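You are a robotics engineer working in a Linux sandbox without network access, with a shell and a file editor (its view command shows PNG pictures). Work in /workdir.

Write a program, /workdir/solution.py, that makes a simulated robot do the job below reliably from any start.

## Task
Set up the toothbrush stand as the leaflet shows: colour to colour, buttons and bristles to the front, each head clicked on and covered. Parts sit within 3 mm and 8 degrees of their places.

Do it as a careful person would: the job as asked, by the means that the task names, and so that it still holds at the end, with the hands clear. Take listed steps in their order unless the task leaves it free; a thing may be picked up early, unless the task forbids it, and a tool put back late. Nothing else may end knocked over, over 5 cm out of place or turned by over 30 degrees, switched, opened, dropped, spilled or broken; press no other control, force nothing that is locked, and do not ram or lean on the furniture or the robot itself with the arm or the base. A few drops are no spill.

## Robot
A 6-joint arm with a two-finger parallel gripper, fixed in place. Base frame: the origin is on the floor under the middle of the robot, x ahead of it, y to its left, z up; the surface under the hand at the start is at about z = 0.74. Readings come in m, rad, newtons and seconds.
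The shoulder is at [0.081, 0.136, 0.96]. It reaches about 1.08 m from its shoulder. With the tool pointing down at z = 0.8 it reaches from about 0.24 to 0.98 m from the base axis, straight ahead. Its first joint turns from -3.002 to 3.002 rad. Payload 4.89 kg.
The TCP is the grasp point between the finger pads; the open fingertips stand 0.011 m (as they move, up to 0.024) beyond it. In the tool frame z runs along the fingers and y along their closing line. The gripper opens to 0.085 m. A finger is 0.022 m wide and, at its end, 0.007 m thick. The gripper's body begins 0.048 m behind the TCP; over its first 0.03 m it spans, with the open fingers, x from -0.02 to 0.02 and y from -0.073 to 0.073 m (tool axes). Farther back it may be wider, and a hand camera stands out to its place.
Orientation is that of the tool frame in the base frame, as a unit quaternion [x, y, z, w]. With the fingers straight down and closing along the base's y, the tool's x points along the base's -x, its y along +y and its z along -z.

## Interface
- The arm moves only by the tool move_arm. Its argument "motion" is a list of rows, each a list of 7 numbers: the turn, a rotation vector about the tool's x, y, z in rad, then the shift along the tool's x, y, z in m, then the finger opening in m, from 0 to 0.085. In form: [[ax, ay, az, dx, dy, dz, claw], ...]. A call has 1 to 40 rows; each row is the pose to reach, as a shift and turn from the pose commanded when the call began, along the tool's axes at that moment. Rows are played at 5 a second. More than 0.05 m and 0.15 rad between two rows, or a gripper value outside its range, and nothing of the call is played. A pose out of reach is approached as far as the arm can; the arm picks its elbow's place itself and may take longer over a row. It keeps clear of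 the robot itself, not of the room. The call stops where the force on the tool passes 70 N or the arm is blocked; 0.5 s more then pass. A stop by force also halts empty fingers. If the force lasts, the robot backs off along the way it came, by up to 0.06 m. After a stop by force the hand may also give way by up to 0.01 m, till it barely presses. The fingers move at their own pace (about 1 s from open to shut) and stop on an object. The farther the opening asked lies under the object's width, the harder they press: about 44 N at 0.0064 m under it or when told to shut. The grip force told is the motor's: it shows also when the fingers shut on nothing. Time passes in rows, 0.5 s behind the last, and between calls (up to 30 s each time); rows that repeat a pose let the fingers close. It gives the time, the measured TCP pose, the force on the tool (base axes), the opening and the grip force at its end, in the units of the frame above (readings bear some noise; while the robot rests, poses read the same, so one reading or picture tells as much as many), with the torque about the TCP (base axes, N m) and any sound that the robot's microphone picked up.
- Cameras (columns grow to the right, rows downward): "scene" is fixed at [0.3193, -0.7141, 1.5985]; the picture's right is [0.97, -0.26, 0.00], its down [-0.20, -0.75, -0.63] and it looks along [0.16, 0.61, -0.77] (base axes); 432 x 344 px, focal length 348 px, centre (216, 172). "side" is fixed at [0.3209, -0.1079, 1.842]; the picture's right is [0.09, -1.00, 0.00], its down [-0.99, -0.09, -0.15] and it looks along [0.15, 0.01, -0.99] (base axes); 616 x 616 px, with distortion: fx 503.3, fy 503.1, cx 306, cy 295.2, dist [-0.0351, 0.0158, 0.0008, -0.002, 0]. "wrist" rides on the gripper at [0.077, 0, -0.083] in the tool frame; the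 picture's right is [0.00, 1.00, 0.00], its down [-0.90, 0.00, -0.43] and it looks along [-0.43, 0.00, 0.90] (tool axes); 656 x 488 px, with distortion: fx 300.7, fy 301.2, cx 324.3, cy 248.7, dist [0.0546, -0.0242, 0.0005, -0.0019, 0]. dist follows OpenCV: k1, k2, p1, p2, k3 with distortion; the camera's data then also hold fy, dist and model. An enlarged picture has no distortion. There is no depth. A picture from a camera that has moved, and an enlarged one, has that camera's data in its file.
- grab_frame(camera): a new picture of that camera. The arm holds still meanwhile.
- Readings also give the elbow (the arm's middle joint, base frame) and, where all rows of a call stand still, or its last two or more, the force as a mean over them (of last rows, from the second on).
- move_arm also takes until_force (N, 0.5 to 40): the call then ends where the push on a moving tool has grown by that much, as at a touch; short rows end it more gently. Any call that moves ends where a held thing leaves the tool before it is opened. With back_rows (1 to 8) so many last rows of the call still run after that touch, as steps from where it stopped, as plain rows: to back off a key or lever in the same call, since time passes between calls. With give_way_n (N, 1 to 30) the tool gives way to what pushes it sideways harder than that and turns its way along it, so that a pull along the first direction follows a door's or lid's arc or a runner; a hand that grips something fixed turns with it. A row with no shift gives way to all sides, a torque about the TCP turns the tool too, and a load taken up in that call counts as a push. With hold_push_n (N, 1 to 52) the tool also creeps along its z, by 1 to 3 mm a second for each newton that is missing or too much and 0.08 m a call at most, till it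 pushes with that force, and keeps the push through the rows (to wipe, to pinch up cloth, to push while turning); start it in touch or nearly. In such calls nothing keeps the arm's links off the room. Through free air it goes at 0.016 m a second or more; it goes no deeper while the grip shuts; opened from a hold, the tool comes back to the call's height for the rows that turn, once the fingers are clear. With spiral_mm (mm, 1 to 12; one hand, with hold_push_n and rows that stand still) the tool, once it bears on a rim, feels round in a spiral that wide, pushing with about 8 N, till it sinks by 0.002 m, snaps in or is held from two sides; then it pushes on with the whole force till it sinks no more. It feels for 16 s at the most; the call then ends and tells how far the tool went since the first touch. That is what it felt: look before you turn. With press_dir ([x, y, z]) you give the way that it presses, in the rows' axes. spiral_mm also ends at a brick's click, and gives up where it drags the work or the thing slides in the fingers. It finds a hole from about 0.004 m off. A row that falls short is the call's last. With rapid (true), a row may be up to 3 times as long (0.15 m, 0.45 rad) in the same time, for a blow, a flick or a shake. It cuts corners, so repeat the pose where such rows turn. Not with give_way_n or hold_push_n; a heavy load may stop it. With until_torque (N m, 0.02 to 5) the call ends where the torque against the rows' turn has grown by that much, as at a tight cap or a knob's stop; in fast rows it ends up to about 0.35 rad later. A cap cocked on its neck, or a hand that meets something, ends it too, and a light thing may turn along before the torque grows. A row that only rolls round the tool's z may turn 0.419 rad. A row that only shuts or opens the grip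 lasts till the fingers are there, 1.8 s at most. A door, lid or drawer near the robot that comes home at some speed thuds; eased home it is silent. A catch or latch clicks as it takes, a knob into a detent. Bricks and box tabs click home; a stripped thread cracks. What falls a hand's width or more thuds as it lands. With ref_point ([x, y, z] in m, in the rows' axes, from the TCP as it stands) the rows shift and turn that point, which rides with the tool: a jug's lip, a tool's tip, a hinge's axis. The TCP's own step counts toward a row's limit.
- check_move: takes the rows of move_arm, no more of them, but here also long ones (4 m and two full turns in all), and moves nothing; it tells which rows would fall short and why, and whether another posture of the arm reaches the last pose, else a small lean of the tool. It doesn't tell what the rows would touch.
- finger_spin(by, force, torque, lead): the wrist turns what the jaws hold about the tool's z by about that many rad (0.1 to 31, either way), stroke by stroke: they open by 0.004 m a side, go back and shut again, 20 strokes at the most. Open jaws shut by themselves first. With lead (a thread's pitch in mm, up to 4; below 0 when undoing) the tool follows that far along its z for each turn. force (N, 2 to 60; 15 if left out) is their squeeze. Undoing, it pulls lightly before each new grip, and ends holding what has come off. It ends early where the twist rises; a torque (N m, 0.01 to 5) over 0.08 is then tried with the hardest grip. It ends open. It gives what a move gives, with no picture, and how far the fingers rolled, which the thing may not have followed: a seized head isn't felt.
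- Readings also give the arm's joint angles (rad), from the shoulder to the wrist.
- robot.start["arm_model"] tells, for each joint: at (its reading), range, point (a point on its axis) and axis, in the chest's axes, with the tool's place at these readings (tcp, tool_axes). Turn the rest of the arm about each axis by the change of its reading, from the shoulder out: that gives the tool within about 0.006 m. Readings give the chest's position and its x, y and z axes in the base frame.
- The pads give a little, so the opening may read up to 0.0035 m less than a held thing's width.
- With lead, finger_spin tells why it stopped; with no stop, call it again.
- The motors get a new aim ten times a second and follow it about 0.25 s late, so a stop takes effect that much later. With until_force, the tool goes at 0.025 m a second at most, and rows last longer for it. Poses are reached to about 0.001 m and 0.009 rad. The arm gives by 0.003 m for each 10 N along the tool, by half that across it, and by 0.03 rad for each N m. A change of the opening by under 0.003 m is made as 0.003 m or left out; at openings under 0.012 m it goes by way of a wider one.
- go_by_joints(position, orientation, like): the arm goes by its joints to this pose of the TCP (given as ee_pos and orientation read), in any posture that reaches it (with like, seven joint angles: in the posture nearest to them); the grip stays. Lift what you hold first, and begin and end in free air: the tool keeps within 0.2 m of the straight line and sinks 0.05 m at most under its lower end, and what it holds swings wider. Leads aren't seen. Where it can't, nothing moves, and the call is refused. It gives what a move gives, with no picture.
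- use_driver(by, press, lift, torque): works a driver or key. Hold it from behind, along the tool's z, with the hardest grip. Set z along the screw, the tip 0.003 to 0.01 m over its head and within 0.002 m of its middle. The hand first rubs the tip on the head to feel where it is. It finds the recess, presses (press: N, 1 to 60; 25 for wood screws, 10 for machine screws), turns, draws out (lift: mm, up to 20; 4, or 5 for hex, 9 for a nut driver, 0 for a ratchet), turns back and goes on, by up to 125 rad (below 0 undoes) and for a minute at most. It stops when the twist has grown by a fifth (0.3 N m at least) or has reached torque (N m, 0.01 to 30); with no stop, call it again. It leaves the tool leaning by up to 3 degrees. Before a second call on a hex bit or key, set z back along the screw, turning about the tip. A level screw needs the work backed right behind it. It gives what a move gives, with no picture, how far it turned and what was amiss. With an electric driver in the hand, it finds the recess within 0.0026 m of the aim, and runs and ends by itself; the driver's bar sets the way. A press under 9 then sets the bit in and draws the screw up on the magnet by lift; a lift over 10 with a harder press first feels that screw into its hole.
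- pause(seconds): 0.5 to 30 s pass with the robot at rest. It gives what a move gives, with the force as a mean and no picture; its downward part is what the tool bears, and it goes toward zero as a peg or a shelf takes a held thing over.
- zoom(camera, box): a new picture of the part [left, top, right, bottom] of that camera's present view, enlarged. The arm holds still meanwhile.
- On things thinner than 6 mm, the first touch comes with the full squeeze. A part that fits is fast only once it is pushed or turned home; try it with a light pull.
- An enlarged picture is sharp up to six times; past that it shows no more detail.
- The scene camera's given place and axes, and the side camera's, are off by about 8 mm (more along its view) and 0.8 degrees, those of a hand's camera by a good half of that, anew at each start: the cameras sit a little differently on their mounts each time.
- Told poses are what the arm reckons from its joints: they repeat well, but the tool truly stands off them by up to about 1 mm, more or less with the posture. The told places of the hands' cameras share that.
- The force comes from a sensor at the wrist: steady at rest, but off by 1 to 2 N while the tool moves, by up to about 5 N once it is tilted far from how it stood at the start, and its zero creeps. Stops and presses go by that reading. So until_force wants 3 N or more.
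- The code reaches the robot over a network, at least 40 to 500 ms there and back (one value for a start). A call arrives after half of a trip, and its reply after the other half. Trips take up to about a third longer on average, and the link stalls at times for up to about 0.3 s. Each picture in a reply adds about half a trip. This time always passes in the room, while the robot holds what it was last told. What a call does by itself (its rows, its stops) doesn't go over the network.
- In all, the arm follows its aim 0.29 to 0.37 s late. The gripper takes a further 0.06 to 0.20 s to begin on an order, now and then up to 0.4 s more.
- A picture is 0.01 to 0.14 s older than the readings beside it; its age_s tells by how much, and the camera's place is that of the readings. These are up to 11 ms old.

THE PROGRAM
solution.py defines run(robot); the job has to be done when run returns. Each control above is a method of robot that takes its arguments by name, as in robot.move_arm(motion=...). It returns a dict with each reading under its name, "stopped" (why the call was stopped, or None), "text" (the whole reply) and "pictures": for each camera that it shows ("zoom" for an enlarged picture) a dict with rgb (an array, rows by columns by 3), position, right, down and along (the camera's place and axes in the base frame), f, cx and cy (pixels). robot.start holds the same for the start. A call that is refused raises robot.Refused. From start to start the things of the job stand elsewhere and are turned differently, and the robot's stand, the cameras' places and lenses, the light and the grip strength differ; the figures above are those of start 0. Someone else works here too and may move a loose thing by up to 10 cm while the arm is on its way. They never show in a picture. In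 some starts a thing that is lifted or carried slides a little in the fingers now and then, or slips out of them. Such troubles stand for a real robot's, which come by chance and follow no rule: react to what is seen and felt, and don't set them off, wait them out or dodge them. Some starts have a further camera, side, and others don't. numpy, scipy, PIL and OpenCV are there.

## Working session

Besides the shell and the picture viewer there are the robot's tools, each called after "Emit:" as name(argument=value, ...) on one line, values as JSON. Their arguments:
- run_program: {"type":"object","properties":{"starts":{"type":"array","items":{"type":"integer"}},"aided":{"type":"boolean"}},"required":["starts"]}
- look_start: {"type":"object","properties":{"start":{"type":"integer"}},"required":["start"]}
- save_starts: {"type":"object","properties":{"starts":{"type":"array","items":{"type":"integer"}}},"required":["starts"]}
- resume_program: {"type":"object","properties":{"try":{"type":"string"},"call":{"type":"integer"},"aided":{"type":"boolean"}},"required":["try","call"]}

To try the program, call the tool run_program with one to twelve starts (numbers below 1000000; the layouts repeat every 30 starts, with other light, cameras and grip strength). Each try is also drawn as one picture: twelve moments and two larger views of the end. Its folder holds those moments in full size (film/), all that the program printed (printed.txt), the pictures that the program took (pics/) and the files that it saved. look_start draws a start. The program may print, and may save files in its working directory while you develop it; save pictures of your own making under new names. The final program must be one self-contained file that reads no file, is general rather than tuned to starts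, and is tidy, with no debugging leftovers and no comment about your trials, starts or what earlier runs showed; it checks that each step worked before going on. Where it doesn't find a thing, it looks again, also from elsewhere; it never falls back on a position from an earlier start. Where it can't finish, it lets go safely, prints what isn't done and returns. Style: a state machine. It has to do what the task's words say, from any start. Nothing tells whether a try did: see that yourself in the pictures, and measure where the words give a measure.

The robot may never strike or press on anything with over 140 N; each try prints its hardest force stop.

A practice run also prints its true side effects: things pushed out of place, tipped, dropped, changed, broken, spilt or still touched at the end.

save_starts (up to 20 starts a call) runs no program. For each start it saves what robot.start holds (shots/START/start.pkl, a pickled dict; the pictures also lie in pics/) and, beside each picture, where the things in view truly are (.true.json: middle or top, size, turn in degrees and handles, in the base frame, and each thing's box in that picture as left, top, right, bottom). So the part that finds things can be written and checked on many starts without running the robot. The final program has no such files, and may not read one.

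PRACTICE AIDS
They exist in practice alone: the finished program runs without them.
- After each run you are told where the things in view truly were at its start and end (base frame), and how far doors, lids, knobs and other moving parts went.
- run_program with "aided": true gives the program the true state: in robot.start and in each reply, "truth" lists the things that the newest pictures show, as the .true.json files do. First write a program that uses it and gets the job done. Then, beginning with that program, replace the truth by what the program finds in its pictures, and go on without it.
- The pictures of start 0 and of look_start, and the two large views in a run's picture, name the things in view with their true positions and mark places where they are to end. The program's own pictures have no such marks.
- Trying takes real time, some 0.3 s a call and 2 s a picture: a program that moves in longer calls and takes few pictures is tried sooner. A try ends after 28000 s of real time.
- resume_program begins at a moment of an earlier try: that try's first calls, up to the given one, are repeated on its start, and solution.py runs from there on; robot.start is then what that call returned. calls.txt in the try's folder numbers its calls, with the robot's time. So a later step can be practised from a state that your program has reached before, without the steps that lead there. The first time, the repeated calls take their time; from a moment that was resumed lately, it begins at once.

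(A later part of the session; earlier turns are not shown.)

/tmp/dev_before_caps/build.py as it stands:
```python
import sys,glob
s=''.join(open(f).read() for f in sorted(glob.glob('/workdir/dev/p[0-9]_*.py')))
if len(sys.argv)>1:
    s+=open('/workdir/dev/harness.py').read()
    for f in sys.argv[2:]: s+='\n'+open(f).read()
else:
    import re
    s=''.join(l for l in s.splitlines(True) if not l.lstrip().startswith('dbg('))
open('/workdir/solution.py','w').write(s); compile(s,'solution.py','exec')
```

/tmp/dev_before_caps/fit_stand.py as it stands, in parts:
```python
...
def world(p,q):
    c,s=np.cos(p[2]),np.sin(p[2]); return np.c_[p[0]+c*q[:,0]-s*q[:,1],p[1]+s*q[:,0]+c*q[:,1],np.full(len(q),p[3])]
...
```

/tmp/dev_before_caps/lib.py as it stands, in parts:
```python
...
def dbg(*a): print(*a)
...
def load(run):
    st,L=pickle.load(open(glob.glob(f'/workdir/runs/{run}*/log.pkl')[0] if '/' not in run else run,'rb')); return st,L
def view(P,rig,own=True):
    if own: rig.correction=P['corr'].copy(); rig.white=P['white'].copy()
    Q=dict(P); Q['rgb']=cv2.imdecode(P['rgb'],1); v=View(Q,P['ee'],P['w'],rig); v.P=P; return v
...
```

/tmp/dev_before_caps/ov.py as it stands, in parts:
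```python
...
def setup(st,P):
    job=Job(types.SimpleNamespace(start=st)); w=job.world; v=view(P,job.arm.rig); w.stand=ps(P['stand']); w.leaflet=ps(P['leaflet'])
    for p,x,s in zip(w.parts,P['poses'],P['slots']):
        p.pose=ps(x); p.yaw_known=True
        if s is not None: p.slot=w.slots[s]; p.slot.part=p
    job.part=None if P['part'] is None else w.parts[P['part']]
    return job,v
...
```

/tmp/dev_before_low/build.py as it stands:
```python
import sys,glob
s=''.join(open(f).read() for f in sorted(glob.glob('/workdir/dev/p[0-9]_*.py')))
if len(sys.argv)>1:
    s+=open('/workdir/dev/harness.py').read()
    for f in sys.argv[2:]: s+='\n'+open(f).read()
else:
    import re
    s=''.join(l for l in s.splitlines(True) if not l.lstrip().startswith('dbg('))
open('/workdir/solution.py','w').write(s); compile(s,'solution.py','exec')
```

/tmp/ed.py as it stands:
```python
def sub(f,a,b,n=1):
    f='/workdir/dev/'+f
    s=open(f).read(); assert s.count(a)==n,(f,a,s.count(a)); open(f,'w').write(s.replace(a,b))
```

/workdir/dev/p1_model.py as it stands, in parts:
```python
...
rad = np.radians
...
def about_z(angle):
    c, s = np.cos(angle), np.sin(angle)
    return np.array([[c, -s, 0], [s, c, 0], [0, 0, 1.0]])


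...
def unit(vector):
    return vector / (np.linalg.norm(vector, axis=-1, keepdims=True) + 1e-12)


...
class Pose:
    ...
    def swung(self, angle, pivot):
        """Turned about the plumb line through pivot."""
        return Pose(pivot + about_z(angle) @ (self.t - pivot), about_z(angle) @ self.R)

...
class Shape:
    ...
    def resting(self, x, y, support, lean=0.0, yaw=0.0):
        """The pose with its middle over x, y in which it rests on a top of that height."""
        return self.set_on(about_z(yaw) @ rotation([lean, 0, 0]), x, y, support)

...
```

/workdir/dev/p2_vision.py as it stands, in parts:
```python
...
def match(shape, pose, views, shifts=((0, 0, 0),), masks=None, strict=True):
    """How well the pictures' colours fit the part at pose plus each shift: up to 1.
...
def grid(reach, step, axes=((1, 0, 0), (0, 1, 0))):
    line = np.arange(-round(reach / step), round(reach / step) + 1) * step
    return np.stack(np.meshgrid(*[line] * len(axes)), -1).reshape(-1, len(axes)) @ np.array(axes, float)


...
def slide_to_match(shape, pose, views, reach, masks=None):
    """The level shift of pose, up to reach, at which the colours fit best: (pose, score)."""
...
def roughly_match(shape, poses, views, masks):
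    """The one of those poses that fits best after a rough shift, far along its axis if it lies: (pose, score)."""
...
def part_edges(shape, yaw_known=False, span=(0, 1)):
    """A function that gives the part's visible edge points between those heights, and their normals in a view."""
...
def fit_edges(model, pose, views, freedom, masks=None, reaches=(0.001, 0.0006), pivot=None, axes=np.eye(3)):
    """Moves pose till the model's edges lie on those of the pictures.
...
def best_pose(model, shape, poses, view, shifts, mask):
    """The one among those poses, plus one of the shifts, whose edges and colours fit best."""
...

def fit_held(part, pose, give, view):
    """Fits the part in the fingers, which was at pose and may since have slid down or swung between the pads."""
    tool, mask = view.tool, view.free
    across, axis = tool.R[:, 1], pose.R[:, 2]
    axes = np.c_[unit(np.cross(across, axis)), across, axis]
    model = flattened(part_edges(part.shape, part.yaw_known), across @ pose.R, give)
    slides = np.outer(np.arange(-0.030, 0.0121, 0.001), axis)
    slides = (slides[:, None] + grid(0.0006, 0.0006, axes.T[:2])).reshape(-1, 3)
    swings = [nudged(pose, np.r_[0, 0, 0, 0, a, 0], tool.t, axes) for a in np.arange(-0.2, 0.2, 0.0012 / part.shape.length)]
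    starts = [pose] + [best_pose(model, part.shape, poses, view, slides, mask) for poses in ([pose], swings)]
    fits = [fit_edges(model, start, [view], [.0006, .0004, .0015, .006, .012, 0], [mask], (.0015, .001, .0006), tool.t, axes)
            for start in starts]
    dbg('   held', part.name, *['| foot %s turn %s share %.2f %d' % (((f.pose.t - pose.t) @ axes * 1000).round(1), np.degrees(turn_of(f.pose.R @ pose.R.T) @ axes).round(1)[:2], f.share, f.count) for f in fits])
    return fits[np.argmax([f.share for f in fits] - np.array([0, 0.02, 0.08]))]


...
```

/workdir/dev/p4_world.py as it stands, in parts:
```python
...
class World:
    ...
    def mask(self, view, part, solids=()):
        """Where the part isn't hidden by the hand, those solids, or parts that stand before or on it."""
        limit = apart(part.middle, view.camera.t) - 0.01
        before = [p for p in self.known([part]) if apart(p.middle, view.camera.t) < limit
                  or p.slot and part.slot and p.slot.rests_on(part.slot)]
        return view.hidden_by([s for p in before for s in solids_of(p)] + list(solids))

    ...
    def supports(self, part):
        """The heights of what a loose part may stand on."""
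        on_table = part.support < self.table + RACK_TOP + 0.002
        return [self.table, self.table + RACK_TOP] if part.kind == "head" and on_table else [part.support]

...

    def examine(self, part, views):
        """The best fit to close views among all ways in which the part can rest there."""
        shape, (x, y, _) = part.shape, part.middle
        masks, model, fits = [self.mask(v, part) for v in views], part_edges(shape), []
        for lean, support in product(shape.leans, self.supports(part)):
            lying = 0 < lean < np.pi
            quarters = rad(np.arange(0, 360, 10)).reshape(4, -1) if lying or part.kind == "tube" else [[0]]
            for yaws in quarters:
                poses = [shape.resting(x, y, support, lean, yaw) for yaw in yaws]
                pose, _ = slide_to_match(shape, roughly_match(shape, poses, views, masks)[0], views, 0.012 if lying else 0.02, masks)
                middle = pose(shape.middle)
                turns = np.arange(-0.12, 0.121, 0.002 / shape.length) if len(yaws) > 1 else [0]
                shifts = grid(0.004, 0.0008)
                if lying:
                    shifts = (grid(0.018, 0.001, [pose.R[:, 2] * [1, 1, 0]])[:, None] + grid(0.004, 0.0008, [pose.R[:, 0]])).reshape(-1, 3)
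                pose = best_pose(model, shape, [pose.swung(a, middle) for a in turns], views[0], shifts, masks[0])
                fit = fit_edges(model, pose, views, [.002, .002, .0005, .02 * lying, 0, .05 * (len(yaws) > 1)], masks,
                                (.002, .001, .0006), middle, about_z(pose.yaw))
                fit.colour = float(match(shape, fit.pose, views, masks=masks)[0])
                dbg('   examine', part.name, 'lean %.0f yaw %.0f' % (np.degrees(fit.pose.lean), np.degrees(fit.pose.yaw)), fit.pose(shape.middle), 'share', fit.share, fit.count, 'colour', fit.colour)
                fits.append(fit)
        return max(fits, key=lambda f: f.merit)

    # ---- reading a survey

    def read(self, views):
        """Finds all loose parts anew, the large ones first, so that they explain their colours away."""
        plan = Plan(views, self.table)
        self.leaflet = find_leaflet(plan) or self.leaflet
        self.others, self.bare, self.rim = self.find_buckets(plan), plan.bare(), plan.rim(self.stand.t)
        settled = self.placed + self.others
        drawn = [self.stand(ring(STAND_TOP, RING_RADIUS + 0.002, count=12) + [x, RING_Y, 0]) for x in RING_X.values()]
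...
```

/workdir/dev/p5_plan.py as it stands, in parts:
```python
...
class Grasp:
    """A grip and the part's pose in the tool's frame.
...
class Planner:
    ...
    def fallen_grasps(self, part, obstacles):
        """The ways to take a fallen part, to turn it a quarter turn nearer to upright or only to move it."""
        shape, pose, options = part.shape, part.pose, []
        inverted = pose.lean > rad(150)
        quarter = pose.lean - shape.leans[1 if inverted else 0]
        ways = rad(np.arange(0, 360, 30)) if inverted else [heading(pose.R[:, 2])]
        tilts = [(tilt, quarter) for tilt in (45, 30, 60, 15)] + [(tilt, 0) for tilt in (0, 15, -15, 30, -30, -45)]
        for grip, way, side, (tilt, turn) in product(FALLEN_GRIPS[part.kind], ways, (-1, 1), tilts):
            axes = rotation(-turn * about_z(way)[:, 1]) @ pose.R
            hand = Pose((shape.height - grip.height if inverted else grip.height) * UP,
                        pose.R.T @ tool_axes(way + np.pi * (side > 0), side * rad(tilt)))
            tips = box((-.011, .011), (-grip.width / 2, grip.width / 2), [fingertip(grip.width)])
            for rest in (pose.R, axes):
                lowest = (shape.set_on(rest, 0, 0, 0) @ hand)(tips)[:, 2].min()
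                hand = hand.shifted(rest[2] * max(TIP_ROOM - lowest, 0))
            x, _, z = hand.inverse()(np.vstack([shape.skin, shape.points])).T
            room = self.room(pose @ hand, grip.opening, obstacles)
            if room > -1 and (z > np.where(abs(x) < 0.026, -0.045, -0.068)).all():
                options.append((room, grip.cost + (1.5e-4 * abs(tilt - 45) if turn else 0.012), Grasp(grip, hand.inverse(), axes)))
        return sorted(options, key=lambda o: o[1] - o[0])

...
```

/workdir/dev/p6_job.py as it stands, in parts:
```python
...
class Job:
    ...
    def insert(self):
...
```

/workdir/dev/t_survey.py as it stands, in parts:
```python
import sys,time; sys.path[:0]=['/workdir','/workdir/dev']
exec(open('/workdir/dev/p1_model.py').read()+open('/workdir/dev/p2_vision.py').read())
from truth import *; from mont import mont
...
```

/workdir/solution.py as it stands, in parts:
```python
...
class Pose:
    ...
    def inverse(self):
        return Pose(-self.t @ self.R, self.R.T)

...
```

View /tmp/m.png

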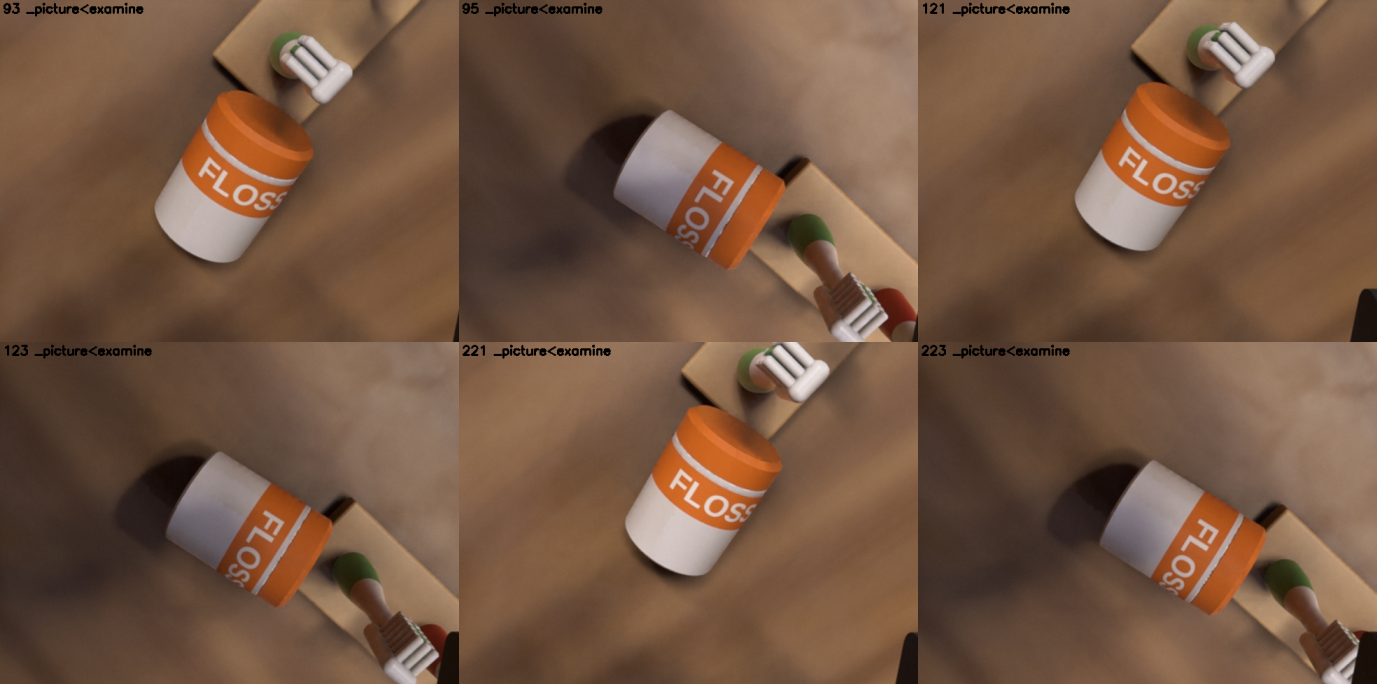

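```bash
cd /workdir/dev && cp -r /workdir/dev /tmp/dev_before_prop && cat /tmp/ed.py && python3 - <<'EOF'
import sys; sys.path.insert(0,'/tmp')
from ed import sub
s=open('p4_world.py').read()
a=s.index('    def examine(self, part, views):'); b=s.index('    # ---- reading a survey')
new='''    def examine(self, part, views):
        """The best fit to close views among all ways in which the part can rest there: flat, or with an end propped up."""
        shape, (x, y, _) = part.shape, part.middle
        masks, fits = [self.mask(v, part) for v in views], []
        for lean, support in product(shape.leans, self.supports(part)):
            quarters = rad(np.arange(0, 360, 10)).reshape(4, -1) if 0 < lean < np.pi or part.kind == "tube" else [[0]]
            fits += [fit_resting(shape, [shape.resting(x, y, support, lean, a) for a in yaws], views, masks) for yaws in quarters]
        if max(f.merit for f in fits) < 0.75:
            flat = max((f for f in fits if abs(f.pose.lean - np.pi / 2) < 0.5), key=lambda f: f.share + f.colour).pose
            x, y, _ = flat(shape.middle)
            for rise in np.linspace(-1, 1, 10) * min(0.6, 0.04 / shape.length):
                poses = [shape.resting(x, y, part.support, shape.leans[1] + rise, flat.yaw + a) for a in (-0.15, 0, 0.15)]
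                fits.append(fit_resting(shape, poses, views, masks, 0.002))
        return max(fits, key=lambda f: f.merit)

'''
open('p4_world.py','w').write(s[:a]+new+s[b:])
sub('p2_vision.py','''def fit_held(part, pose, give, view):''','''def fit_resting(shape, poses, views, masks, play=0.0005):
    """Fits a part that rests near one of those poses, which differ in yaw alone. play: how far its height may be off."""
    model, lying, turning = part_edges(shape), 0.1 < poses[0].lean < 3, len(poses) > 1
    pose, _ = slide_to_match(shape, roughly_match(shape, poses, views, masks)[0], views, 0.012 if lying else 0.02, masks)
    middle, shifts = pose(shape.middle), grid(0.004, 0.0008)
    turns = np.arange(-0.12, 0.121, 0.002 / shape.length) if turning else [0]
    if lying:
        along = grid(0.018, 0.001, [unit(pose.R[:, 2] * [1, 1, 0])])
        shifts = (along[:, None] + grid(0.004, 0.0008, [pose.R[:, 0]])).reshape(-1, 3)
    pose = best_pose(model, shape, [pose.swung(a, middle) for a in turns], views[0], shifts, masks[0])
    fit = fit_edges(model, pose, views, [.002, .002, play, 40 * play * lying, 0, .05 * turning], masks,
                    (.002, .001, .0006), middle, about_z(pose.yaw))
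    fit.colour = float(match(shape, fit.pose, views, masks=masks)[0])
    dbg('   examine', 'lean %.0f>%.0f yaw %.0f' % (np.degrees(pose.lean), np.degrees(fit.pose.lean), np.degrees(fit.pose.yaw)), fit.pose(shape.middle), 'share', fit.share, fit.count, 'colour', fit.colour)
    return fit


def fit_held(part, pose, give, view):''')
EOF
cat > t_prop.py <<'EOF'
from ov import *
import lib
quiet='-q' in sys.argv
for run in [a for a in sys.argv[1:] if a[0]!='-']:
  run,_,calls=run.partition(':')
  st,L=load(run); i=0
  while i<len(L):
    P=L[i]
    if 'examine' not in P['tag']: i+=1; continue
    n=2 if i+1<len(L) and 'examine' in L[i+1]['tag'] else 1
    if not calls or str(P['call']) in calls.split(','):
        job,v=setup(st,P); V=[view(Q,job.arm.rig) for Q in L[i:i+n]]
        lib.__dict__['dbg']=(lambda *a:None) if quiet else (lambda *a:print(*[('%.2f'%x if isinstance(x,float) else x) for x in a]))
        t0=time.time(); f=job.world.examine(job.part,V); m=f.pose(job.part.shape.middle)
        T=[t for t in (P.get('truth') or []) if 'centre' in t and np.linalg.norm(np.array(t['centre'])[:2]-m[:2])<.03]
        print(run,P['call'],job.part.name,'%.0fs merit %.2f share %.2f lean %.0f'%(time.time()-t0,f.merit,f.share,np.degrees(f.pose.lean)),m,[(t['name'],t['centre'],t.get('tilt')) for t in T][:1],flush=True)
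    i+=n
EOF
python3 t_prop.py 031_start97:93; python3 t_prop.py -q 031_start97
```

```text
def sub(f,a,b,n=1):
    f='/workdir/dev/'+f
    s=open(f).read(); assert s.count(a)==n,(f,a,s.count(a)); open(f,'w').write(s.replace(a,b))
   examine lean 0>0 yaw 0 [ 0.607 -0.457  0.765] share 0.14 51 colour 0.29
   examine lean 90>91 yaw 23 [ 0.607 -0.452  0.759] share 0.26 85 colour -0.04
   examine lean 90>90 yaw 176 [ 0.61  -0.465  0.758] share 0.15 62 colour 0.52
   examine lean 90>88 yaw -160 [ 0.615 -0.47   0.758] share 0.31 116 colour 0.89
   examine lean 90>90 yaw -94 [ 0.619 -0.458  0.758] share 0.15 58 colour 0.28
   examine lean 180>180 yaw 0 [ 0.631 -0.479  0.764] share 0.09 40 colour 0.24
   examine lean 55>55 yaw -153 [ 0.613 -0.469  0.767] share 0.23 95 colour 0.82
   examine lean 63>71 yaw -156 [ 0.613 -0.469  0.762] share 0.39 149 colour 0.85
   examine lean 70>77 yaw -157 [ 0.613 -0.468  0.762] share 0.68 260 colour 0.96
   examine lean 78>77 yaw -158 [ 0.613 -0.468  0.762] share 0.69 261 colour 0.96
   examine lean 86>77 yaw -158 [ 0.613 -0.468  0.762] share 0.67 256 colour 0.96
   examine lean 93>87 yaw -159 [ 0.614 -0.47   0.762] share 0.36 135 colour 0.91
   examine lean 101>95 yaw -160 [ 0.614 -0.472  0.764] share 0.34 123 colour 0.81
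   examine lean 109>105 yaw -163 [ 0.613 -0.467  0.763] share 0.34 142 colour 0.69
   examine lean 116>112 yaw -161 [ 0.612 -0.468  0.765] share 0.34 142 colour 0.64
   examine lean 124>123 yaw -164 [ 0.612 -0.469  0.767] share 0.22 106 colour 0.51
031_start97 93 floss 3s merit 0.97 share 0.69 lean 77 [ 0.613 -0.468  0.762] [('floss pot', [0.613, -0.468, 0.763], 77)]
031_start97 93 floss 2s merit 0.97 share 0.69 lean 77 [ 0.613 -0.468  0.762] [('floss pot', [0.613, -0.468, 0.763], 77)]
031_start97 121 floss 3s merit 0.98 share 0.69 lean 77 [ 0.613 -0.469  0.762] [('floss pot', [0.613, -0.468, 0.763], 77)]
031_start97 150 floss 3s merit 1.03 share 0.73 lean 78 [ 0.613 -0.468  0.762] [('floss pot', [0.613, -0.468, 0.763], 77)]
031_start97 168 floss 3s merit 1.03 share 0.75 lean 78 [ 0.613 -0.468  0.762] [('floss pot', [0.613, -0.468, 0.763], 77)]
031_start97 221 floss 3s merit 1.03 share 0.74 lean 77 [ 0.613 -0.468  0.762] [('floss pot', [0.613, -0.468, 0.763], 77)]
031_start97 237 floss 1s merit 0.92 share 0.69 lean 90 [ 0.628 -0.569  0.758] [('floss pot', [0.628, -0.568, 0.758], 90)]
031_start97 254 floss 1s merit 0.96 share 0.72 lean 0 [ 0.59  -0.591  0.764] [('floss pot', [0.591, -0.59, 0.764], 0)]
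```

```bash
cd /workdir/dev && python3 t_prop.py -q $(cd ../runs; grep -l "== EXAMINE" 02[2-9]*/dbg.txt 03*/dbg.txt | cut -d/ -f1 | while read r; do [ -f $r/log.pkl ] && echo $r; done) 2>&1 | cut -c1-170
```

```text
022_start32 193 yellow handle 2s merit 0.90 share 0.63 lean 0 [0.678 0.142 0.807] [('yellow toothbrush handle', [0.678, 0.142, 0.818], 0)]
022_start32 253 green handle 2s merit 0.91 share 0.69 lean 0 [0.61  0.21  0.807] [('green toothbrush handle', [0.61, 0.21, 0.818], 0)]
023_start37 185 green handle 2s merit 0.95 share 0.69 lean 90 [0.548 0.286 0.754] [('green toothbrush handle', [0.551, 0.298, 0.754], 90)]
023_start37 201 green handle 2s merit 1.06 share 0.80 lean 0 [0.608 0.19  0.807] [('green toothbrush handle', [0.608, 0.191, 0.818], 0)]
023_start43 147 cup 1s merit 1.00 share 0.75 lean 87 [0.599 0.515 0.766] [('rinse cup', [0.599, 0.515, 0.766], 87)]
023_start43 165 cup 1s merit 1.07 share 0.86 lean 0 [0.57  0.41  0.779] [('rinse cup', [0.57, 0.41, 0.779], 0)]
023_start44 300 blue head 1s merit 1.21 share 0.93 lean 90 [ 0.825 -0.303  0.746] []
023_start44 316 blue head 1s merit 1.23 share 0.95 lean 90 [0.609 0.13  0.746] []
023_start44 332 blue head 1s merit 1.18 share 0.95 lean 0 [0.57  0.13  0.776] []
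024_start66 153 green handle 2s merit 0.95 share 0.69 lean 90 [0.595 0.251 0.754] [('green toothbrush handle', [0.595, 0.24, 0.754], 90)]
024_start66 170 green handle 2s merit 0.90 share 0.67 lean 0 [0.708 0.251 0.807] [('green toothbrush handle', [0.709, 0.251, 0.818], 0)]
025_start47 299 green head 1s merit 1.15 share 0.86 lean 91 [ 0.593 -0.126  0.746] [('green brush head', [0.593, -0.126, 0.746], 92)]
025_start47 338 green head 1s merit 1.15 share 0.89 lean 90 [ 0.567 -0.424  0.746] [('green brush head', [0.567, -0.423, 0.746], 92)]
025_start47 355 green head 1s merit 1.07 share 0.85 lean 0 [ 0.491 -0.431  0.776] [('green brush head', [0.491, -0.43, 0.776], 0)]
025_start47 633 cover 1s merit 1.01 share 0.75 lean 0 [ 0.379 -0.106  0.756] [('head cover', [0.379, -0.105, 0.756], 0)]
025_start48 414 cover 1s merit 1.10 share 0.85 lean 90 [ 0.866 -0.072  0.752] [('head cover', [0.866, -0.072, 0.753], 90)]
025_start48 430 cover 1s merit 1.19 share 0.92 lean 90 [0.63  0.109 0.753] [('head cover', [0.63, 0.109, 0.753], 90)]
025_start48 446 cover 1s merit 1.09 share 0.88 lean 0 [0.63  0.15  0.756] [('head cover', [0.63, 0.15, 0.756], 0)]
026_start43 347 cover 1s merit 1.07 share 0.79 lean 90 [ 0.716 -0.221  0.752] [('head cover', [0.715, -0.221, 0.753], 90)]
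026_start43 373 cover 1s merit 0.98 share 0.70 lean 91 [ 0.639 -0.187  0.752] [('head cover', [0.639, -0.187, 0.753], 90)]
026_start43 389 cover 1s merit 1.19 share 0.91 lean 0 [ 0.65  -0.27   0.757] [('head cover', [0.65, -0.27, 0.756], 0)]
026_start64 353 cover 1s merit 1.12 share 0.86 lean 90 [ 0.636 -0.376  0.753] [('head cover', [0.636, -0.376, 0.753], 90)]
026_start64 388 cover 1s merit 1.13 share 0.87 lean 90 [ 0.636 -0.376  0.753] [('head cover', [0.636, -0.376, 0.753], 90)]
026_start64 424 cover 1s merit 1.12 share 0.86 lean 90 [ 0.636 -0.376  0.754] [('head cover', [0.636, -0.376, 0.753], 90)]
026_start64 449 cover 1s merit 1.07 share 0.82 lean 90 [ 0.636 -0.376  0.753] [('head cover', [0.636, -0.376, 0.753], 90)]
026_start64 484 cover 1s merit 1.09 share 0.82 lean 90 [ 0.636 -0.376  0.753] [('head cover', [0.636, -0.376, 0.753], 90)]
026_start64 520 cover 1s merit 1.04 share 0.77 lean 90 [ 0.636 -0.376  0.753] [('head cover', [0.636, -0.376, 0.753], 90)]
026_start64 545 cover 1s merit 1.02 share 0.76 lean 90 [ 0.636 -0.376  0.752] [('head cover', [0.636, -0.376, 0.753], 90)]
026_start64 580 cover 1s merit 1.08 share 0.82 lean 90 [ 0.636 -0.376  0.753] [('head cover', [0.636, -0.376, 0.753], 90)]
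026_start64 616 cover 1s merit 1.15 share 0.89 lean 90 [ 0.636 -0.376  0.754] [('head cover', [0.636, -0.376, 0.753], 90)]
026_start64 641 cover 1s merit 1.11 share 0.85 lean 90 [ 0.636 -0.376  0.753] [('head cover', [0.636, -0.376, 0.753], 90)]
026_start64 676 cover 1s merit 1.05 share 0.79 lean 90 [ 0.636 -0.376  0.752] [('head cover', [0.636, -0.376, 0.753], 90)]
026_start65 78 cup 2s merit 1.11 share 0.91 lean 0 [0.731 0.345 0.779] [('rinse cup', [0.731, 0.345, 0.779], 0)]
026_start65 255 green handle 2s merit 1.11 share 0.84 lean 90 [0.516 0.347 0.754] [('green toothbrush handle', [0.52, 0.336, 0.754], 90)]
026_start65 272 green handle 2s merit 1.02 share 0.78 lean 0 [0.609 0.349 0.807] [('green toothbrush handle', [0.609, 0.349, 0.818], 0)]
026_start65 315 green handle 2s merit 1.04 share 0.81 lean 0 [0.72  0.215 0.807] [('green toothbrush handle', [0.72, 0.215, 0.818], 0)]
028_start64 168 green handle 2s merit 1.01 share 0.77 lean 0 [0.695 0.169 0.808] [('green toothbrush handle', [0.694, 0.169, 0.818], 0)]
028_start64 234 red head 1s merit 1.13 share 0.85 lean 92 [ 0.821 -0.376  0.748] [('red brush head', [0.821, -0.376, 0.746], 92)]
028_start64 277 red head 1s merit 0.98 share 0.75 lean 92 [0.63  0.191 0.748] [('red brush head', [0.63, 0.191, 0.746], 92)]
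028_start64 316 red head 1s merit 1.13 share 0.90 lean 91 [0.638 0.189 0.748] [('red brush head', [0.638, 0.189, 0.746], 92)]
028_start64 332 red head 2s merit 1.13 share 0.94 lean 0 [0.63  0.171 0.776] [('red brush head', [0.63, 0.171, 0.776], 0)]
028_start78 212 red head 1s merit 1.18 share 0.95 lean 0 [ 0.759 -0.248  0.776] [('red brush head', [0.759, -0.248, 0.776], 0)]
028_start78 287 yellow head 2s merit 1.19 share 0.97 lean 0 [0.635 0.11  0.776] [('yellow brush head', [0.635, 0.111, 0.776], 0)]
028_start78 454 cover 1s merit 1.24 share 0.96 lean 90 [ 0.594 -0.448  0.752] [('head cover', [0.594, -0.448, 0.752], 90)]
028_start78 471 cover 1s merit 1.18 share 0.92 lean 0 [ 0.63  -0.531  0.756] [('head cover', [0.631, -0.531, 0.756], 0)]
030_start92 70 red handle 2s merit 1.11 share 0.86 lean 0 [0.53  0.431 0.808] [('red toothbrush handle', [0.53, 0.431, 0.818], 0)]
030_start92 185 blue head 1s merit 1.03 share 0.83 lean 0 [ 0.551 -0.29   0.776] []
030_start97 205 blue head 1s merit 1.18 share 0.95 lean 0 [ 0.806 -0.232  0.776] []
030_start97 247 blue head 1s merit 1.13 share 0.92 lean 0 [ 0.816 -0.191  0.775] []
030_start98 70 red handle 2s merit 0.95 share 0.71 lean 0 [0.63  0.411 0.808] [('red toothbrush handle', [0.63, 0.411, 0.818], 0)]
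030_start98 108 red handle 2s merit 0.88 share 0.71 lean 89 [0.763 0.267 0.753] [('red toothbrush handle', [0.773, 0.268, 0.754], 90)]
030_start98 146 red handle 2s merit 0.78 share 0.61 lean 90 [0.782 0.344 0.754] [('red toothbrush handle', [0.792, 0.345, 0.754], 90)]
030_start98 162 red handle 2s merit 0.86 share 0.68 lean 90 [0.65  0.41  0.754] [('red toothbrush handle', [0.659, 0.416, 0.754], 90)]
030_start98 178 red handle 2s merit 0.89 share 0.67 lean 0 [0.61  0.431 0.808] [('red toothbrush handle', [0.609, 0.431, 0.818], 0)]
031_start97 93 floss 3s merit 0.97 share 0.69 lean 77 [ 0.613 -0.468  0.762] [('floss pot', [0.613, -0.468, 0.763], 77)]
031_start97 121 floss 3s merit 0.98 share 0.69 lean 77 [ 0.613 -0.469  0.762] [('floss pot', [0.613, -0.468, 0.763], 77)]
031_start97 150 floss 3s merit 1.03 share 0.73 lean 78 [ 0.613 -0.468  0.762] [('floss pot', [0.613, -0.468, 0.763], 77)]
031_start97 168 floss 3s merit 1.03 share 0.75 lean 78 [ 0.613 -0.468  0.762] [('floss pot', [0.613, -0.468, 0.763], 77)]
031_start97 221 floss 3s merit 1.03 share 0.74 lean 77 [ 0.613 -0.468  0.762] [('floss pot', [0.613, -0.468, 0.763], 77)]
031_start97 237 floss 1s merit 0.92 share 0.69 lean 90 [ 0.628 -0.569  0.758] [('floss pot', [0.628, -0.568, 0.758], 90)]
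031_start97 254 floss 1s merit 0.96 share 0.72 lean 0 [ 0.59  -0.591  0.764] [('floss pot', [0.591, -0.59, 0.764], 0)]
```

```bash
cd /workdir/dev && python3 - <<'EOF'
import sys; sys.path.insert(0,'/tmp')
from ed import sub
sub('p5_plan.py','''        quarter = pose.lean - shape.leans[1 if inverted else 0]
''','''        quarter, flat = (pose.lean - shape.leans[1], 0) if inverted else (pose.lean, pose.lean - shape.leans[1])
''')
sub('p5_plan.py','[(tilt, 0) for tilt in (0, 15, -15, 30, -30, -45)]','[(tilt, flat) for tilt in (0, 15, -15, 30, -30, -45)]')
sub('p5_plan.py','''                options.append((room, grip.cost + (1.5e-4 * abs(tilt - 45) if turn else 0.012), Grasp(grip, hand.inverse(), axes)))''',
'''                cost = grip.cost + (1.5e-4 * abs(tilt - 45) if turn == quarter else 0.012)
                options.append((room, cost, Grasp(grip, hand.inverse(), axes)))''')
EOF
cd /workdir && python3 dev/build.py debug && python3 -c "import ast;ast.parse(open('solution.py').read())"
```

```text
(no output)
```

Emit:
run_program(starts=[105,106,107,108,109,120,121,122], aided=true)

```text
start 105: the program ran to its end; ended at 679 s after 344 calls; force stops 0; side effects: none; picture: runs/032_start105/film.png
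truly, at the start (base frame, m): toothbrush stand middle [0.67, -0.076, 0.754], turned -97.0 degrees; red toothbrush handle middle [0.539, 0.212, 0.818], turned -64.0 degrees; head cover middle [0.626, -0.292, 0.756], turned -114.0 degrees; yellow toothbrush handle middle [0.664, 0.145, 0.818], turned -101.0 degrees; head cover middle [0.541, -0.186, 0.756], turned -86.0 degrees; green toothbrush handle middle [0.581, 0.277, 0.818], turned -87.0 degrees; head cover middle [0.558, -0.318, 0.756], turned 109.0 degrees; blue toothbrush handle middle [0.515, 0.146, 0.818], turned -79.0 degrees; head cover middle [0.571, -0.385, 0.756], turned -111.0 degrees; rinse cup middle [0.525, 0.031, 0.779], turned 137.0 degrees; toothpaste tube middle [0.733, 0.358, 0.8], turned 36.0 degrees; floss pot middle [0.504, -0.115, 0.764], turned -19.0 degrees; rinse cup middle [0.706, -0.493, 0.779], turned -148.0 degrees; red brush head middle [0.705, -0.337, 0.786], turned -105.0 degrees; yellow brush head middle [0.728, -0.252, 0.786], turned -105.0 degrees; green brush head middle [0.693, -0.38, 0.786], turned -105.0 degrees
truly, at the end (base frame, m): toothbrush stand middle [0.67, -0.076, 0.754], turned -97.0 degrees; red toothbrush handle middle [0.644, 0.013, 0.826], turned -98.0 degrees; head cover middle [0.639, -0.043, 0.941], turned -61.0 degrees; yellow toothbrush handle middle [0.637, -0.043, 0.826], turned -97.0 degrees; head cover middle [0.645, 0.012, 0.941], turned -78.0 degrees; green toothbrush handle middle [0.629, -0.099, 0.826], turned -98.0 degrees; head cover middle [0.631, -0.099, 0.942], turned 131.0 degrees; blue toothbrush handle middle [0.622, -0.155, 0.826], turned -98.0 degrees; head cover middle [0.624, -0.155, 0.941], turned -73.0 degrees; rinse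 cup middle [0.711, 0.008, 0.787], turned 145.0 degrees; toothpaste tube middle [0.703, -0.054, 0.808], turned -97.0 degrees; floss pot middle [0.696, -0.104, 0.772], turned -71.0 degrees; rinse cup middle [0.688, -0.167, 0.787], turned -125.0 degrees; red brush head middle [0.644, 0.013, 0.919], turned -97.0 degrees; yellow brush head middle [0.637, -0.043, 0.919], turned -97.0 degrees; green brush head middle [0.629, -0.099, 0.919], turned -96.0 degrees
The stand is set up.
pictures 110 real 686 s

start 106: the program ran to its end; ended at 650 s after 346 calls; force stops 0; side effects: none; picture: runs/032_start106/film.png
truly, at the start (base frame, m): toothbrush stand middle [0.592, -0.023, 0.754], turned -85.0 degrees; red toothbrush handle middle [0.608, 0.173, 0.818], turned -112.0 degrees; head cover middle [0.456, -0.132, 0.756], turned -27.0 degrees; yellow toothbrush handle middle [0.479, 0.032, 0.818], turned -99.0 degrees; head cover middle [0.427, -0.23, 0.756], turned -109.0 degrees; green toothbrush handle middle [0.509, 0.281, 0.818], turned -92.0 degrees; head cover middle [0.527, -0.381, 0.756], turned -75.0 degrees; blue toothbrush handle middle [0.447, 0.124, 0.818], turned -127.0 degrees; head cover middle [0.427, -0.41, 0.756], turned 4.0 degrees; rinse cup middle [0.662, 0.297, 0.779], turned 29.0 degrees; toothpaste tube middle [0.492, 0.216, 0.8], turned -34.0 degrees; floss pot middle [0.546, -0.32, 0.764], turned -82.0 degrees; rinse cup middle [0.441, -0.502, 0.779], turned -73.0 degrees; red brush head middle [0.626, -0.294, 0.786], turned -80.0 degrees; yellow brush head middle [0.61, -0.207, 0.786], turned -80.0 degrees; green brush head middle [0.634, -0.337, 0.786], turned -80.0 degrees
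truly, at the end (base frame, m): toothbrush stand middle [0.592, -0.023, 0.754], turned -85.0 degrees; red toothbrush handle middle [0.548, 0.058, 0.826], turned -84.0 degrees; head cover middle [0.55, 0.058, 0.941], turned 27.0 degrees; yellow toothbrush handle middle [0.553, 0.001, 0.826], turned -86.0 degrees; head cover middle [0.554, 0.002, 0.941], turned -56.0 degrees; green toothbrush handle middle [0.557, -0.054, 0.826], turned -85.0 degrees; head cover middle [0.559, -0.053, 0.941], turned -40.0 degrees; blue toothbrush handle middle [0.562, -0.109, 0.826], turned -85.0 degrees; head cover middle [0.564, -0.109, 0.941], turned 69.0 degrees; rinse cup middle [0.614, 0.068, 0.787], turned 4.0 degrees; toothpaste tube middle [0.62, 0.005, 0.808], turned -81.0 degrees; floss pot middle [0.625, -0.045, 0.772], turned -106.0 degrees; rinse cup middle [0.629, -0.108, 0.787], turned -38.0 degrees; red brush head middle [0.548, 0.058, 0.919], turned -85.0 degrees; yellow brush head middle [0.553, 0.001, 0.919], turned -85.0 degrees; green brush head middle [0.557, -0.054, 0.919], turned -83.0 degrees
The stand is set up.
pictures 113 real 671 s

start 107: the program ran to its end; ended at 736 s after 392 calls; force stops 0; side effects: none; picture: runs/032_start107/film.png
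truly, at the start (base frame, m): toothbrush stand middle [0.554, 0.045, 0.754], turned 12.0 degrees; red toothbrush handle middle [0.431, 0.342, 0.818], turned -92.0 degrees; head cover middle [0.379, -0.105, 0.756], turned -26.0 degrees; yellow toothbrush handle middle [0.473, 0.198, 0.818], turned -128.0 degrees; head cover middle [0.348, -0.194, 0.756], turned -70.0 degrees; green toothbrush handle middle [0.379, 0.397, 0.818], turned -85.0 degrees; head cover middle [0.422, -0.193, 0.756], turned 179.0 degrees; blue toothbrush handle middle [0.498, 0.26, 0.818], turned -67.0 degrees; head cover middle [0.487, -0.261, 0.756], turned -59.0 degrees; rinse cup middle [0.564, 0.257, 0.779], turned -78.0 degrees; toothpaste tube middle [0.535, 0.376, 0.8], turned 150.0 degrees; floss pot middle [0.461, -0.412, 0.764], turned 132.0 degrees; rinse cup middle [0.671, -0.108, 0.779], turned -97.0 degrees; red brush head middle [0.586, -0.275, 0.786], turned -97.0 degrees; yellow brush head middle [0.597, -0.187, 0.786], turned -97.0 degrees; green brush head middle [0.58, -0.318, 0.786], turned -97.0 degrees
truly, at the end (base frame, m): toothbrush stand middle [0.554, 0.045, 0.754], turned 12.0 degrees; red toothbrush handle middle [0.48, -0.009, 0.826], turned 12.0 degrees; head cover middle [0.48, -0.007, 0.942], turned 0.0 degrees; yellow toothbrush handle middle [0.534, 0.003, 0.826], turned 12.0 degrees; head cover middle [0.644, 0.028, 0.942], turned -178.0 degrees; green toothbrush handle middle [0.59, 0.014, 0.826], turned 12.0 degrees; head cover middle [0.534, 0.005, 0.941], turned 132.0 degrees; blue toothbrush handle middle [0.644, 0.026, 0.826], turned 12.0 degrees; head cover middle [0.589, 0.016, 0.942], turned -47.0 degrees; rinse cup middle [0.634, 0.092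, 0.787], turned -37.0 degrees; toothpaste tube middle [0.523, 0.069, 0.808], turned -167.0 degrees; floss pot middle [0.573, 0.079, 0.772], turned -172.0 degrees; rinse cup middle [0.462, 0.056, 0.787], turned -99.0 degrees; red brush head middle [0.48, -0.008, 0.92], turned 13.0 degrees; yellow brush head middle [0.534, 0.003, 0.919], turned 12.0 degrees; green brush head middle [0.59, 0.014, 0.919], turned 13.0 degrees
carry: the arm was stopped (stopped in row 11: the held thing left the tool; the commanded pose is now the measured one)
The stand is set up.
pictures 128 real 718 s

start 108: the program ran to its end; ended at 815 s after 376 calls; force stops 0; side effects: none; picture: runs/032_start108/film.png
truly, at the start (base frame, m): toothbrush stand middle [0.62, -0.161, 0.754], turned 89.0 degrees; red toothbrush handle middle [0.635, 0.091, 0.818], turned -69.0 degrees; head cover middle [0.655, -0.351, 0.756], turned -63.0 degrees; yellow toothbrush handle middle [0.635, 0.031, 0.818], turned -85.0 degrees; head cover middle [0.576, -0.372, 0.756], turned 84.0 degrees; green toothbrush handle middle [0.56, 0.204, 0.818], turned -58.0 degrees; head cover middle [0.569, -0.426, 0.756], turned -61.0 degrees; blue toothbrush handle middle [0.58, 0.091, 0.818], turned -114.0 degrees; head cover middle [0.532, -0.481, 0.756], turned -88.0 degrees; rinse cup middle [0.788, 0.221, 0.779], turned -146.0 degrees; toothpaste tube middle [0.846, -0.129, 0.8], turned 92.0 degrees; floss pot middle [0.508, -0.124, 0.764], turned 118.0 degrees; rinse cup middle [0.758, -0.169, 0.779], turned -143.0 degrees; red brush head middle [0.775, -0.431, 0.786], turned -55.0 degrees; yellow brush head middle [0.725, -0.358, 0.786], turned -55.0 degrees; green brush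 head middle [0.8, -0.467, 0.786], turned -55.0 degrees
truly, at the end (base frame, m): toothbrush stand middle [0.62, -0.161, 0.754], turned 89.0 degrees; red toothbrush handle middle [0.657, -0.246, 0.826], turned 91.0 degrees; head cover middle [0.655, -0.246, 0.942], turned -18.0 degrees; yellow toothbrush handle middle [0.657, -0.19, 0.826], turned 90.0 degrees; head cover middle [0.656, -0.189, 0.941], turned 143.0 degrees; green toothbrush handle middle [0.658, -0.134, 0.826], turned 90.0 degrees; head cover middle [0.657, -0.134, 0.941], turned -2.0 degrees; blue toothbrush handle middle [0.659, -0.078, 0.826], turned 88.0 degrees; head cover middle [0.657, -0.078, 0.941], turned 16.0 degrees; rinse cup middle [0.591, -0.073, 0.787], turned -162.0 degrees; toothpaste tube middle [0.591, -0.187, 0.808], turned 90.0 degrees; floss pot middle [0.591, -0.136, 0.772], turned -153.0 degrees; rinse cup middle [0.589, -0.249, 0.787], turned -158.0 degrees; red brush head middle [0.657, -0.246, 0.919], turned 90.0 degrees; yellow brush head middle [0.657, -0.19, 0.919], turned 90.0 degrees; green brush head middle [0.658, -0.134, 0.919], turned 90.0 degrees
The stand is set up.
pictures 118 real 756 s

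start 109: the program ran to its end; ended at 605 s after 337 calls; force stops 0; side effects: none; picture: runs/032_start109/film.png
truly, at the start (base frame, m): toothbrush stand middle [0.631, -0.005, 0.754], turned -75.0 degrees; red toothbrush handle middle [0.646, 0.317, 0.818], turned -81.0 degrees; head cover middle [0.492, -0.13, 0.756], turned -98.0 degrees; yellow toothbrush handle middle [0.606, 0.211, 0.818], turned -108.0 degrees; head cover middle [0.447, -0.145, 0.756], turned -100.0 degrees; green toothbrush handle middle [0.457, 0.259, 0.818], turned -52.0 degrees; head cover middle [0.473, -0.235, 0.756], turned -65.0 degrees; blue toothbrush handle middle [0.546, 0.213, 0.818], turned -82.0 degrees; head cover middle [0.559, -0.247, 0.756], turned 142.0 degrees; rinse cup middle [0.771, 0.194, 0.779], turned 157.0 degrees; toothpaste tube middle [0.499, 0.023, 0.8], turned -78.0 degrees; floss pot middle [0.799, -0.164, 0.764], turned 54.0 degrees; rinse cup middle [0.75, -0.332, 0.779], turned -94.0 degrees; red brush head middle [0.645, -0.297, 0.786], turned -93.0 degrees; yellow brush head middle [0.65, -0.209, 0.786], turned -93.0 degrees; green brush head middle [0.642, -0.341, 0.786], turned -93.0 degrees
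truly, at the end (base frame, m): toothbrush stand middle [0.631, -0.005, 0.754], turned -75.0 degrees; red toothbrush handle middle [0.574, 0.067, 0.826], turned -75.0 degrees; head cover middle [0.575, 0.068, 0.941], turned -68.0 degrees; yellow toothbrush handle middle [0.588, 0.013, 0.826], turned -76.0 degrees; head cover middle [0.59, 0.013, 0.941], turned -40.0 degrees; green toothbrush handle middle [0.602, -0.042, 0.826], turned -74.0 degrees; head cover middle [0.618, -0.096, 0.942], turned -19.0 degrees; blue toothbrush handle middle [0.617, -0.096, 0.826], turned -76.0 degrees; head cover middle [0.604, -0.042, 0.942], turned -158.0 degrees; rinse cup middle [0.637, 0.088, 0.787], turned 157.0 degrees; toothpaste tube middle [0.654, 0.027, 0.808], turned -74.0 degrees; floss pot middle [0.666, -0.022, 0.772], turned 24.0 degrees; rinse cup middle [0.683, -0.082, 0.787], turned -78.0 degrees; red brush head middle [0.574, 0.067, 0.919], turned -74.0 degrees; yellow brush head middle [0.588, 0.013, 0.919], turned -74.0 degrees; green brush head middle [0.602, -0.042, 0.919], turned -74.0 degrees
The stand is set up.
pictures 111 real 599 s

start 120: the program ran to its end; ended at 718 s after 401 calls; force stops 0; side effects: none; picture: runs/032_start120/film.png
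truly, at the start (base frame, m): toothbrush stand middle [0.543, -0.132, 0.754], turned -102.0 degrees; red toothbrush handle middle [0.398, 0.15, 0.818], turned -45.0 degrees; head cover middle [0.389, -0.216, 0.756], turned -54.0 degrees; yellow toothbrush handle middle [0.404, -0.028, 0.818], turned -137.0 degrees; head cover middle [0.512, -0.392, 0.756], turned -89.0 degrees; green toothbrush handle middle [0.496, 0.261, 0.818], turned -67.0 degrees; head cover middle [0.44, -0.311, 0.756], turned -91.0 degrees; blue toothbrush handle middle [0.493, 0.052, 0.818], turned -107.0 degrees; head cover middle [0.347, -0.439, 0.756], turned -84.0 degrees; rinse cup middle [0.396, 0.28, 0.779], turned -42.0 degrees; toothpaste tube middle [0.631, 0.109, 0.8], turned -4.0 degrees; floss pot middle [0.404, -0.135, 0.764], turned -158.0 degrees; rinse cup middle [0.51, -0.476, 0.779], turned 94.0 degrees; red brush head middle [0.702, -0.354, 0.786], turned -79.0 degrees; yellow brush head middle [0.685, -0.268, 0.786], turned -79.0 degrees; green brush head middle [0.71, -0.398, 0.786], turned -79.0 degrees
truly, at the end (base frame, m): toothbrush stand middle [0.543, -0.132, 0.754], turned -102.0 degrees; red toothbrush handle middle [0.525, -0.042, 0.826], turned -101.0 degrees; head cover middle [0.492, -0.206, 0.942], turned -33.0 degrees; yellow toothbrush handle middle [0.513, -0.097, 0.826], turned -102.0 degrees; head cover middle [0.515, -0.097, 0.942], turned -42.0 degrees; green toothbrush handle middle [0.502, -0.151, 0.826], turned -102.0 degrees; head cover middle [0.527, -0.042, 0.942], turned -43.0 degrees; blue toothbrush handle middle [0.49, -0.206, 0.826], turned -99.0 degrees; head cover middle [0.503, -0.152, 0.941], turned -20.0 degrees; rinse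 cup middle [0.555, -0.224, 0.787], turned -97.0 degrees; toothpaste tube middle [0.579, -0.113, 0.808], turned -102.0 degrees; floss pot middle [0.568, -0.162, 0.772], turned 160.0 degrees; rinse cup middle [0.591, -0.052, 0.787], turned 127.0 degrees; red brush head middle [0.525, -0.042, 0.919], turned -102.0 degrees; yellow brush head middle [0.513, -0.097, 0.919], turned -102.0 degrees; green brush head middle [0.502, -0.151, 0.919], turned -102.0 degrees
carry: the arm was stopped (stopped in row 10: the held thing left the tool; the commanded pose is now the measured one)
approach: the cover can't be made out where it seemed to be
The stand is set up.
pictures 137 real 735 s

start 121: the program ran to its end; ended at 769 s after 405 calls; force stops 0; side effects: none; picture: runs/032_start121/film.png
truly, at the start (base frame, m): toothbrush stand middle [0.677, -0.154, 0.754], turned -89.0 degrees; red toothbrush handle middle [0.696, 0.137, 0.818], turned -88.0 degrees; head cover middle [0.526, -0.282, 0.756], turned -62.0 degrees; yellow toothbrush handle middle [0.526, -0.026, 0.818], turned -73.0 degrees; head cover middle [0.593, -0.358, 0.756], turned 117.0 degrees; green toothbrush handle middle [0.591, 0.193, 0.818], turned -81.0 degrees; head cover middle [0.629, -0.507, 0.756], turned -59.0 degrees; blue toothbrush handle middle [0.647, 0.101, 0.818], turned -107.0 degrees; head cover middle [0.504, -0.488, 0.756], turned -52.0 degrees; rinse cup middle [0.698, 0.229, 0.779], turned -129.0 degrees; toothpaste tube middle [0.807, 0.01, 0.8], turned -92.0 degrees; floss pot middle [0.622, -0.428, 0.764], turned -78.0 degrees; rinse cup middle [0.546, -0.144, 0.779], turned -43.0 degrees; red brush head middle [0.747, -0.472, 0.786],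 turned -58.0 degrees; yellow brush head middle [0.7, -0.398, 0.786], turned -58.0 degrees; green brush head middle [0.771, -0.509, 0.786], turned -58.0 degrees
truly, at the end (base frame, m): toothbrush stand middle [0.677, -0.154, 0.754], turned -89.0 degrees; red toothbrush handle middle [0.639, -0.07, 0.826], turned -89.0 degrees; head cover middle [0.641, -0.071, 0.942], turned -17.0 degrees; yellow toothbrush handle middle [0.64, -0.126, 0.826], turned -89.0 degrees; head cover middle [0.641, -0.126, 0.942], turned 161.0 degrees; green toothbrush handle middle [0.64, -0.182, 0.826], turned -90.0 degrees; head cover middle [0.642, -0.182, 0.941], turned -13.0 degrees; blue toothbrush handle middle [0.641, -0.238, 0.826], turned -88.0 degrees; head cover middle [0.643, -0.239, 0.941], turned 4.0 degrees; rinse cup middle [0.708, -0.241, 0.787], turned 156.0 degrees; toothpaste tube middle [0.707, -0.128, 0.808], turned -89.0 degrees; floss pot middle [0.707, -0.179, 0.772], turned -107.0 degrees; rinse cup middle [0.706, -0.065, 0.787], turned -28.0 degrees; red brush head middle [0.639, -0.07, 0.92], turned -89.0 degrees; yellow brush head middle [0.64, -0.126, 0.919], turned -89.0 degrees; green brush head middle [0.64, -0.182, 0.919], turned -88.0 degrees
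aim: the red handle doesn't sit well in the fingers
The stand is set up.
pictures 137 real 769 s

start 122: the program ran to its end; ended at 796 s after 363 calls; force stops 0; side effects: none; picture: runs/032_start122/film.png
truly, at the start (base frame, m): toothbrush stand middle [0.601, -0.036, 0.754], turned 147.0 degrees; red toothbrush handle middle [0.582, 0.206, 0.818], turned -88.0 degrees; head cover middle [0.46, -0.236, 0.756], turned -87.0 degrees; yellow toothbrush handle middle [0.667, 0.131, 0.818], turned -127.0 degrees; head cover middle [0.405, -0.223, 0.756], turned -26.0 degrees; green toothbrush handle middle [0.638, 0.311, 0.818], turned -29.0 degrees; head cover middle [0.469, -0.325, 0.756], turned 92.0 degrees; blue toothbrush handle middle [0.439, 0.17, 0.818], turned -106.0 degrees; head cover middle [0.478, -0.414, 0.756], turned -60.0 degrees; rinse cup middle [0.817, 0.196, 0.779], turned -145.0 degrees; toothpaste tube middle [0.56, 0.28, 0.8], turned 26.0 degrees; floss pot middle [0.749, -0.226, 0.764], turned -25.0 degrees; rinse cup middle [0.638, -0.42, 0.779], turned 168.0 degrees; red brush head middle [0.626, -0.285, 0.786], turned -79.0 degrees; yellow brush head middle [0.609, -0.199, 0.786], turned -79.0 degrees; green brush head middle [0.635, -0.329, 0.786], turned -79.0 degrees
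truly, at the end (base frame, m): toothbrush stand middle [0.601, -0.036, 0.754], turned 147.0 degrees; red toothbrush handle middle [0.692, -0.051, 0.826], turned 146.0 degrees; head cover middle [0.691, -0.052, 0.941], turned -2.0 degrees; yellow toothbrush handle middle [0.645, -0.02, 0.826], turned 147.0 degrees; head cover middle [0.645, -0.021, 0.941], turned 58.0 degrees; green toothbrush handle middle [0.599, 0.01, 0.826], turned 148.0 degrees; head cover middle [0.598, 0.009, 0.941], turned -136.0 degrees; blue toothbrush handle middle [0.551, 0.042, 0.826], turned 145.0 degrees; head cover middle [0.55, 0.041, 0.941], turned 71.0 degrees; rinse cup middle [0.659, -0.109, 0.787], turned -167.0 degrees; toothpaste tube middle [0.606, -0.073, 0.808], turned -33.0 degrees; floss pot middle [0.564, -0.047, 0.772], turned 137.0 degrees; rinse cup middle [0.511, -0.012, 0.787], turned -166.0 degrees; red brush head middle [0.692, -0.051, 0.919], turned 147.0 degrees; yellow brush head middle [0.645, -0.02, 0.919], turned 147.0 degrees; green brush head middle [0.599, 0.01, 0.919], turned 146.0 degrees
The stand is set up.
pictures 113 real 774 s
```

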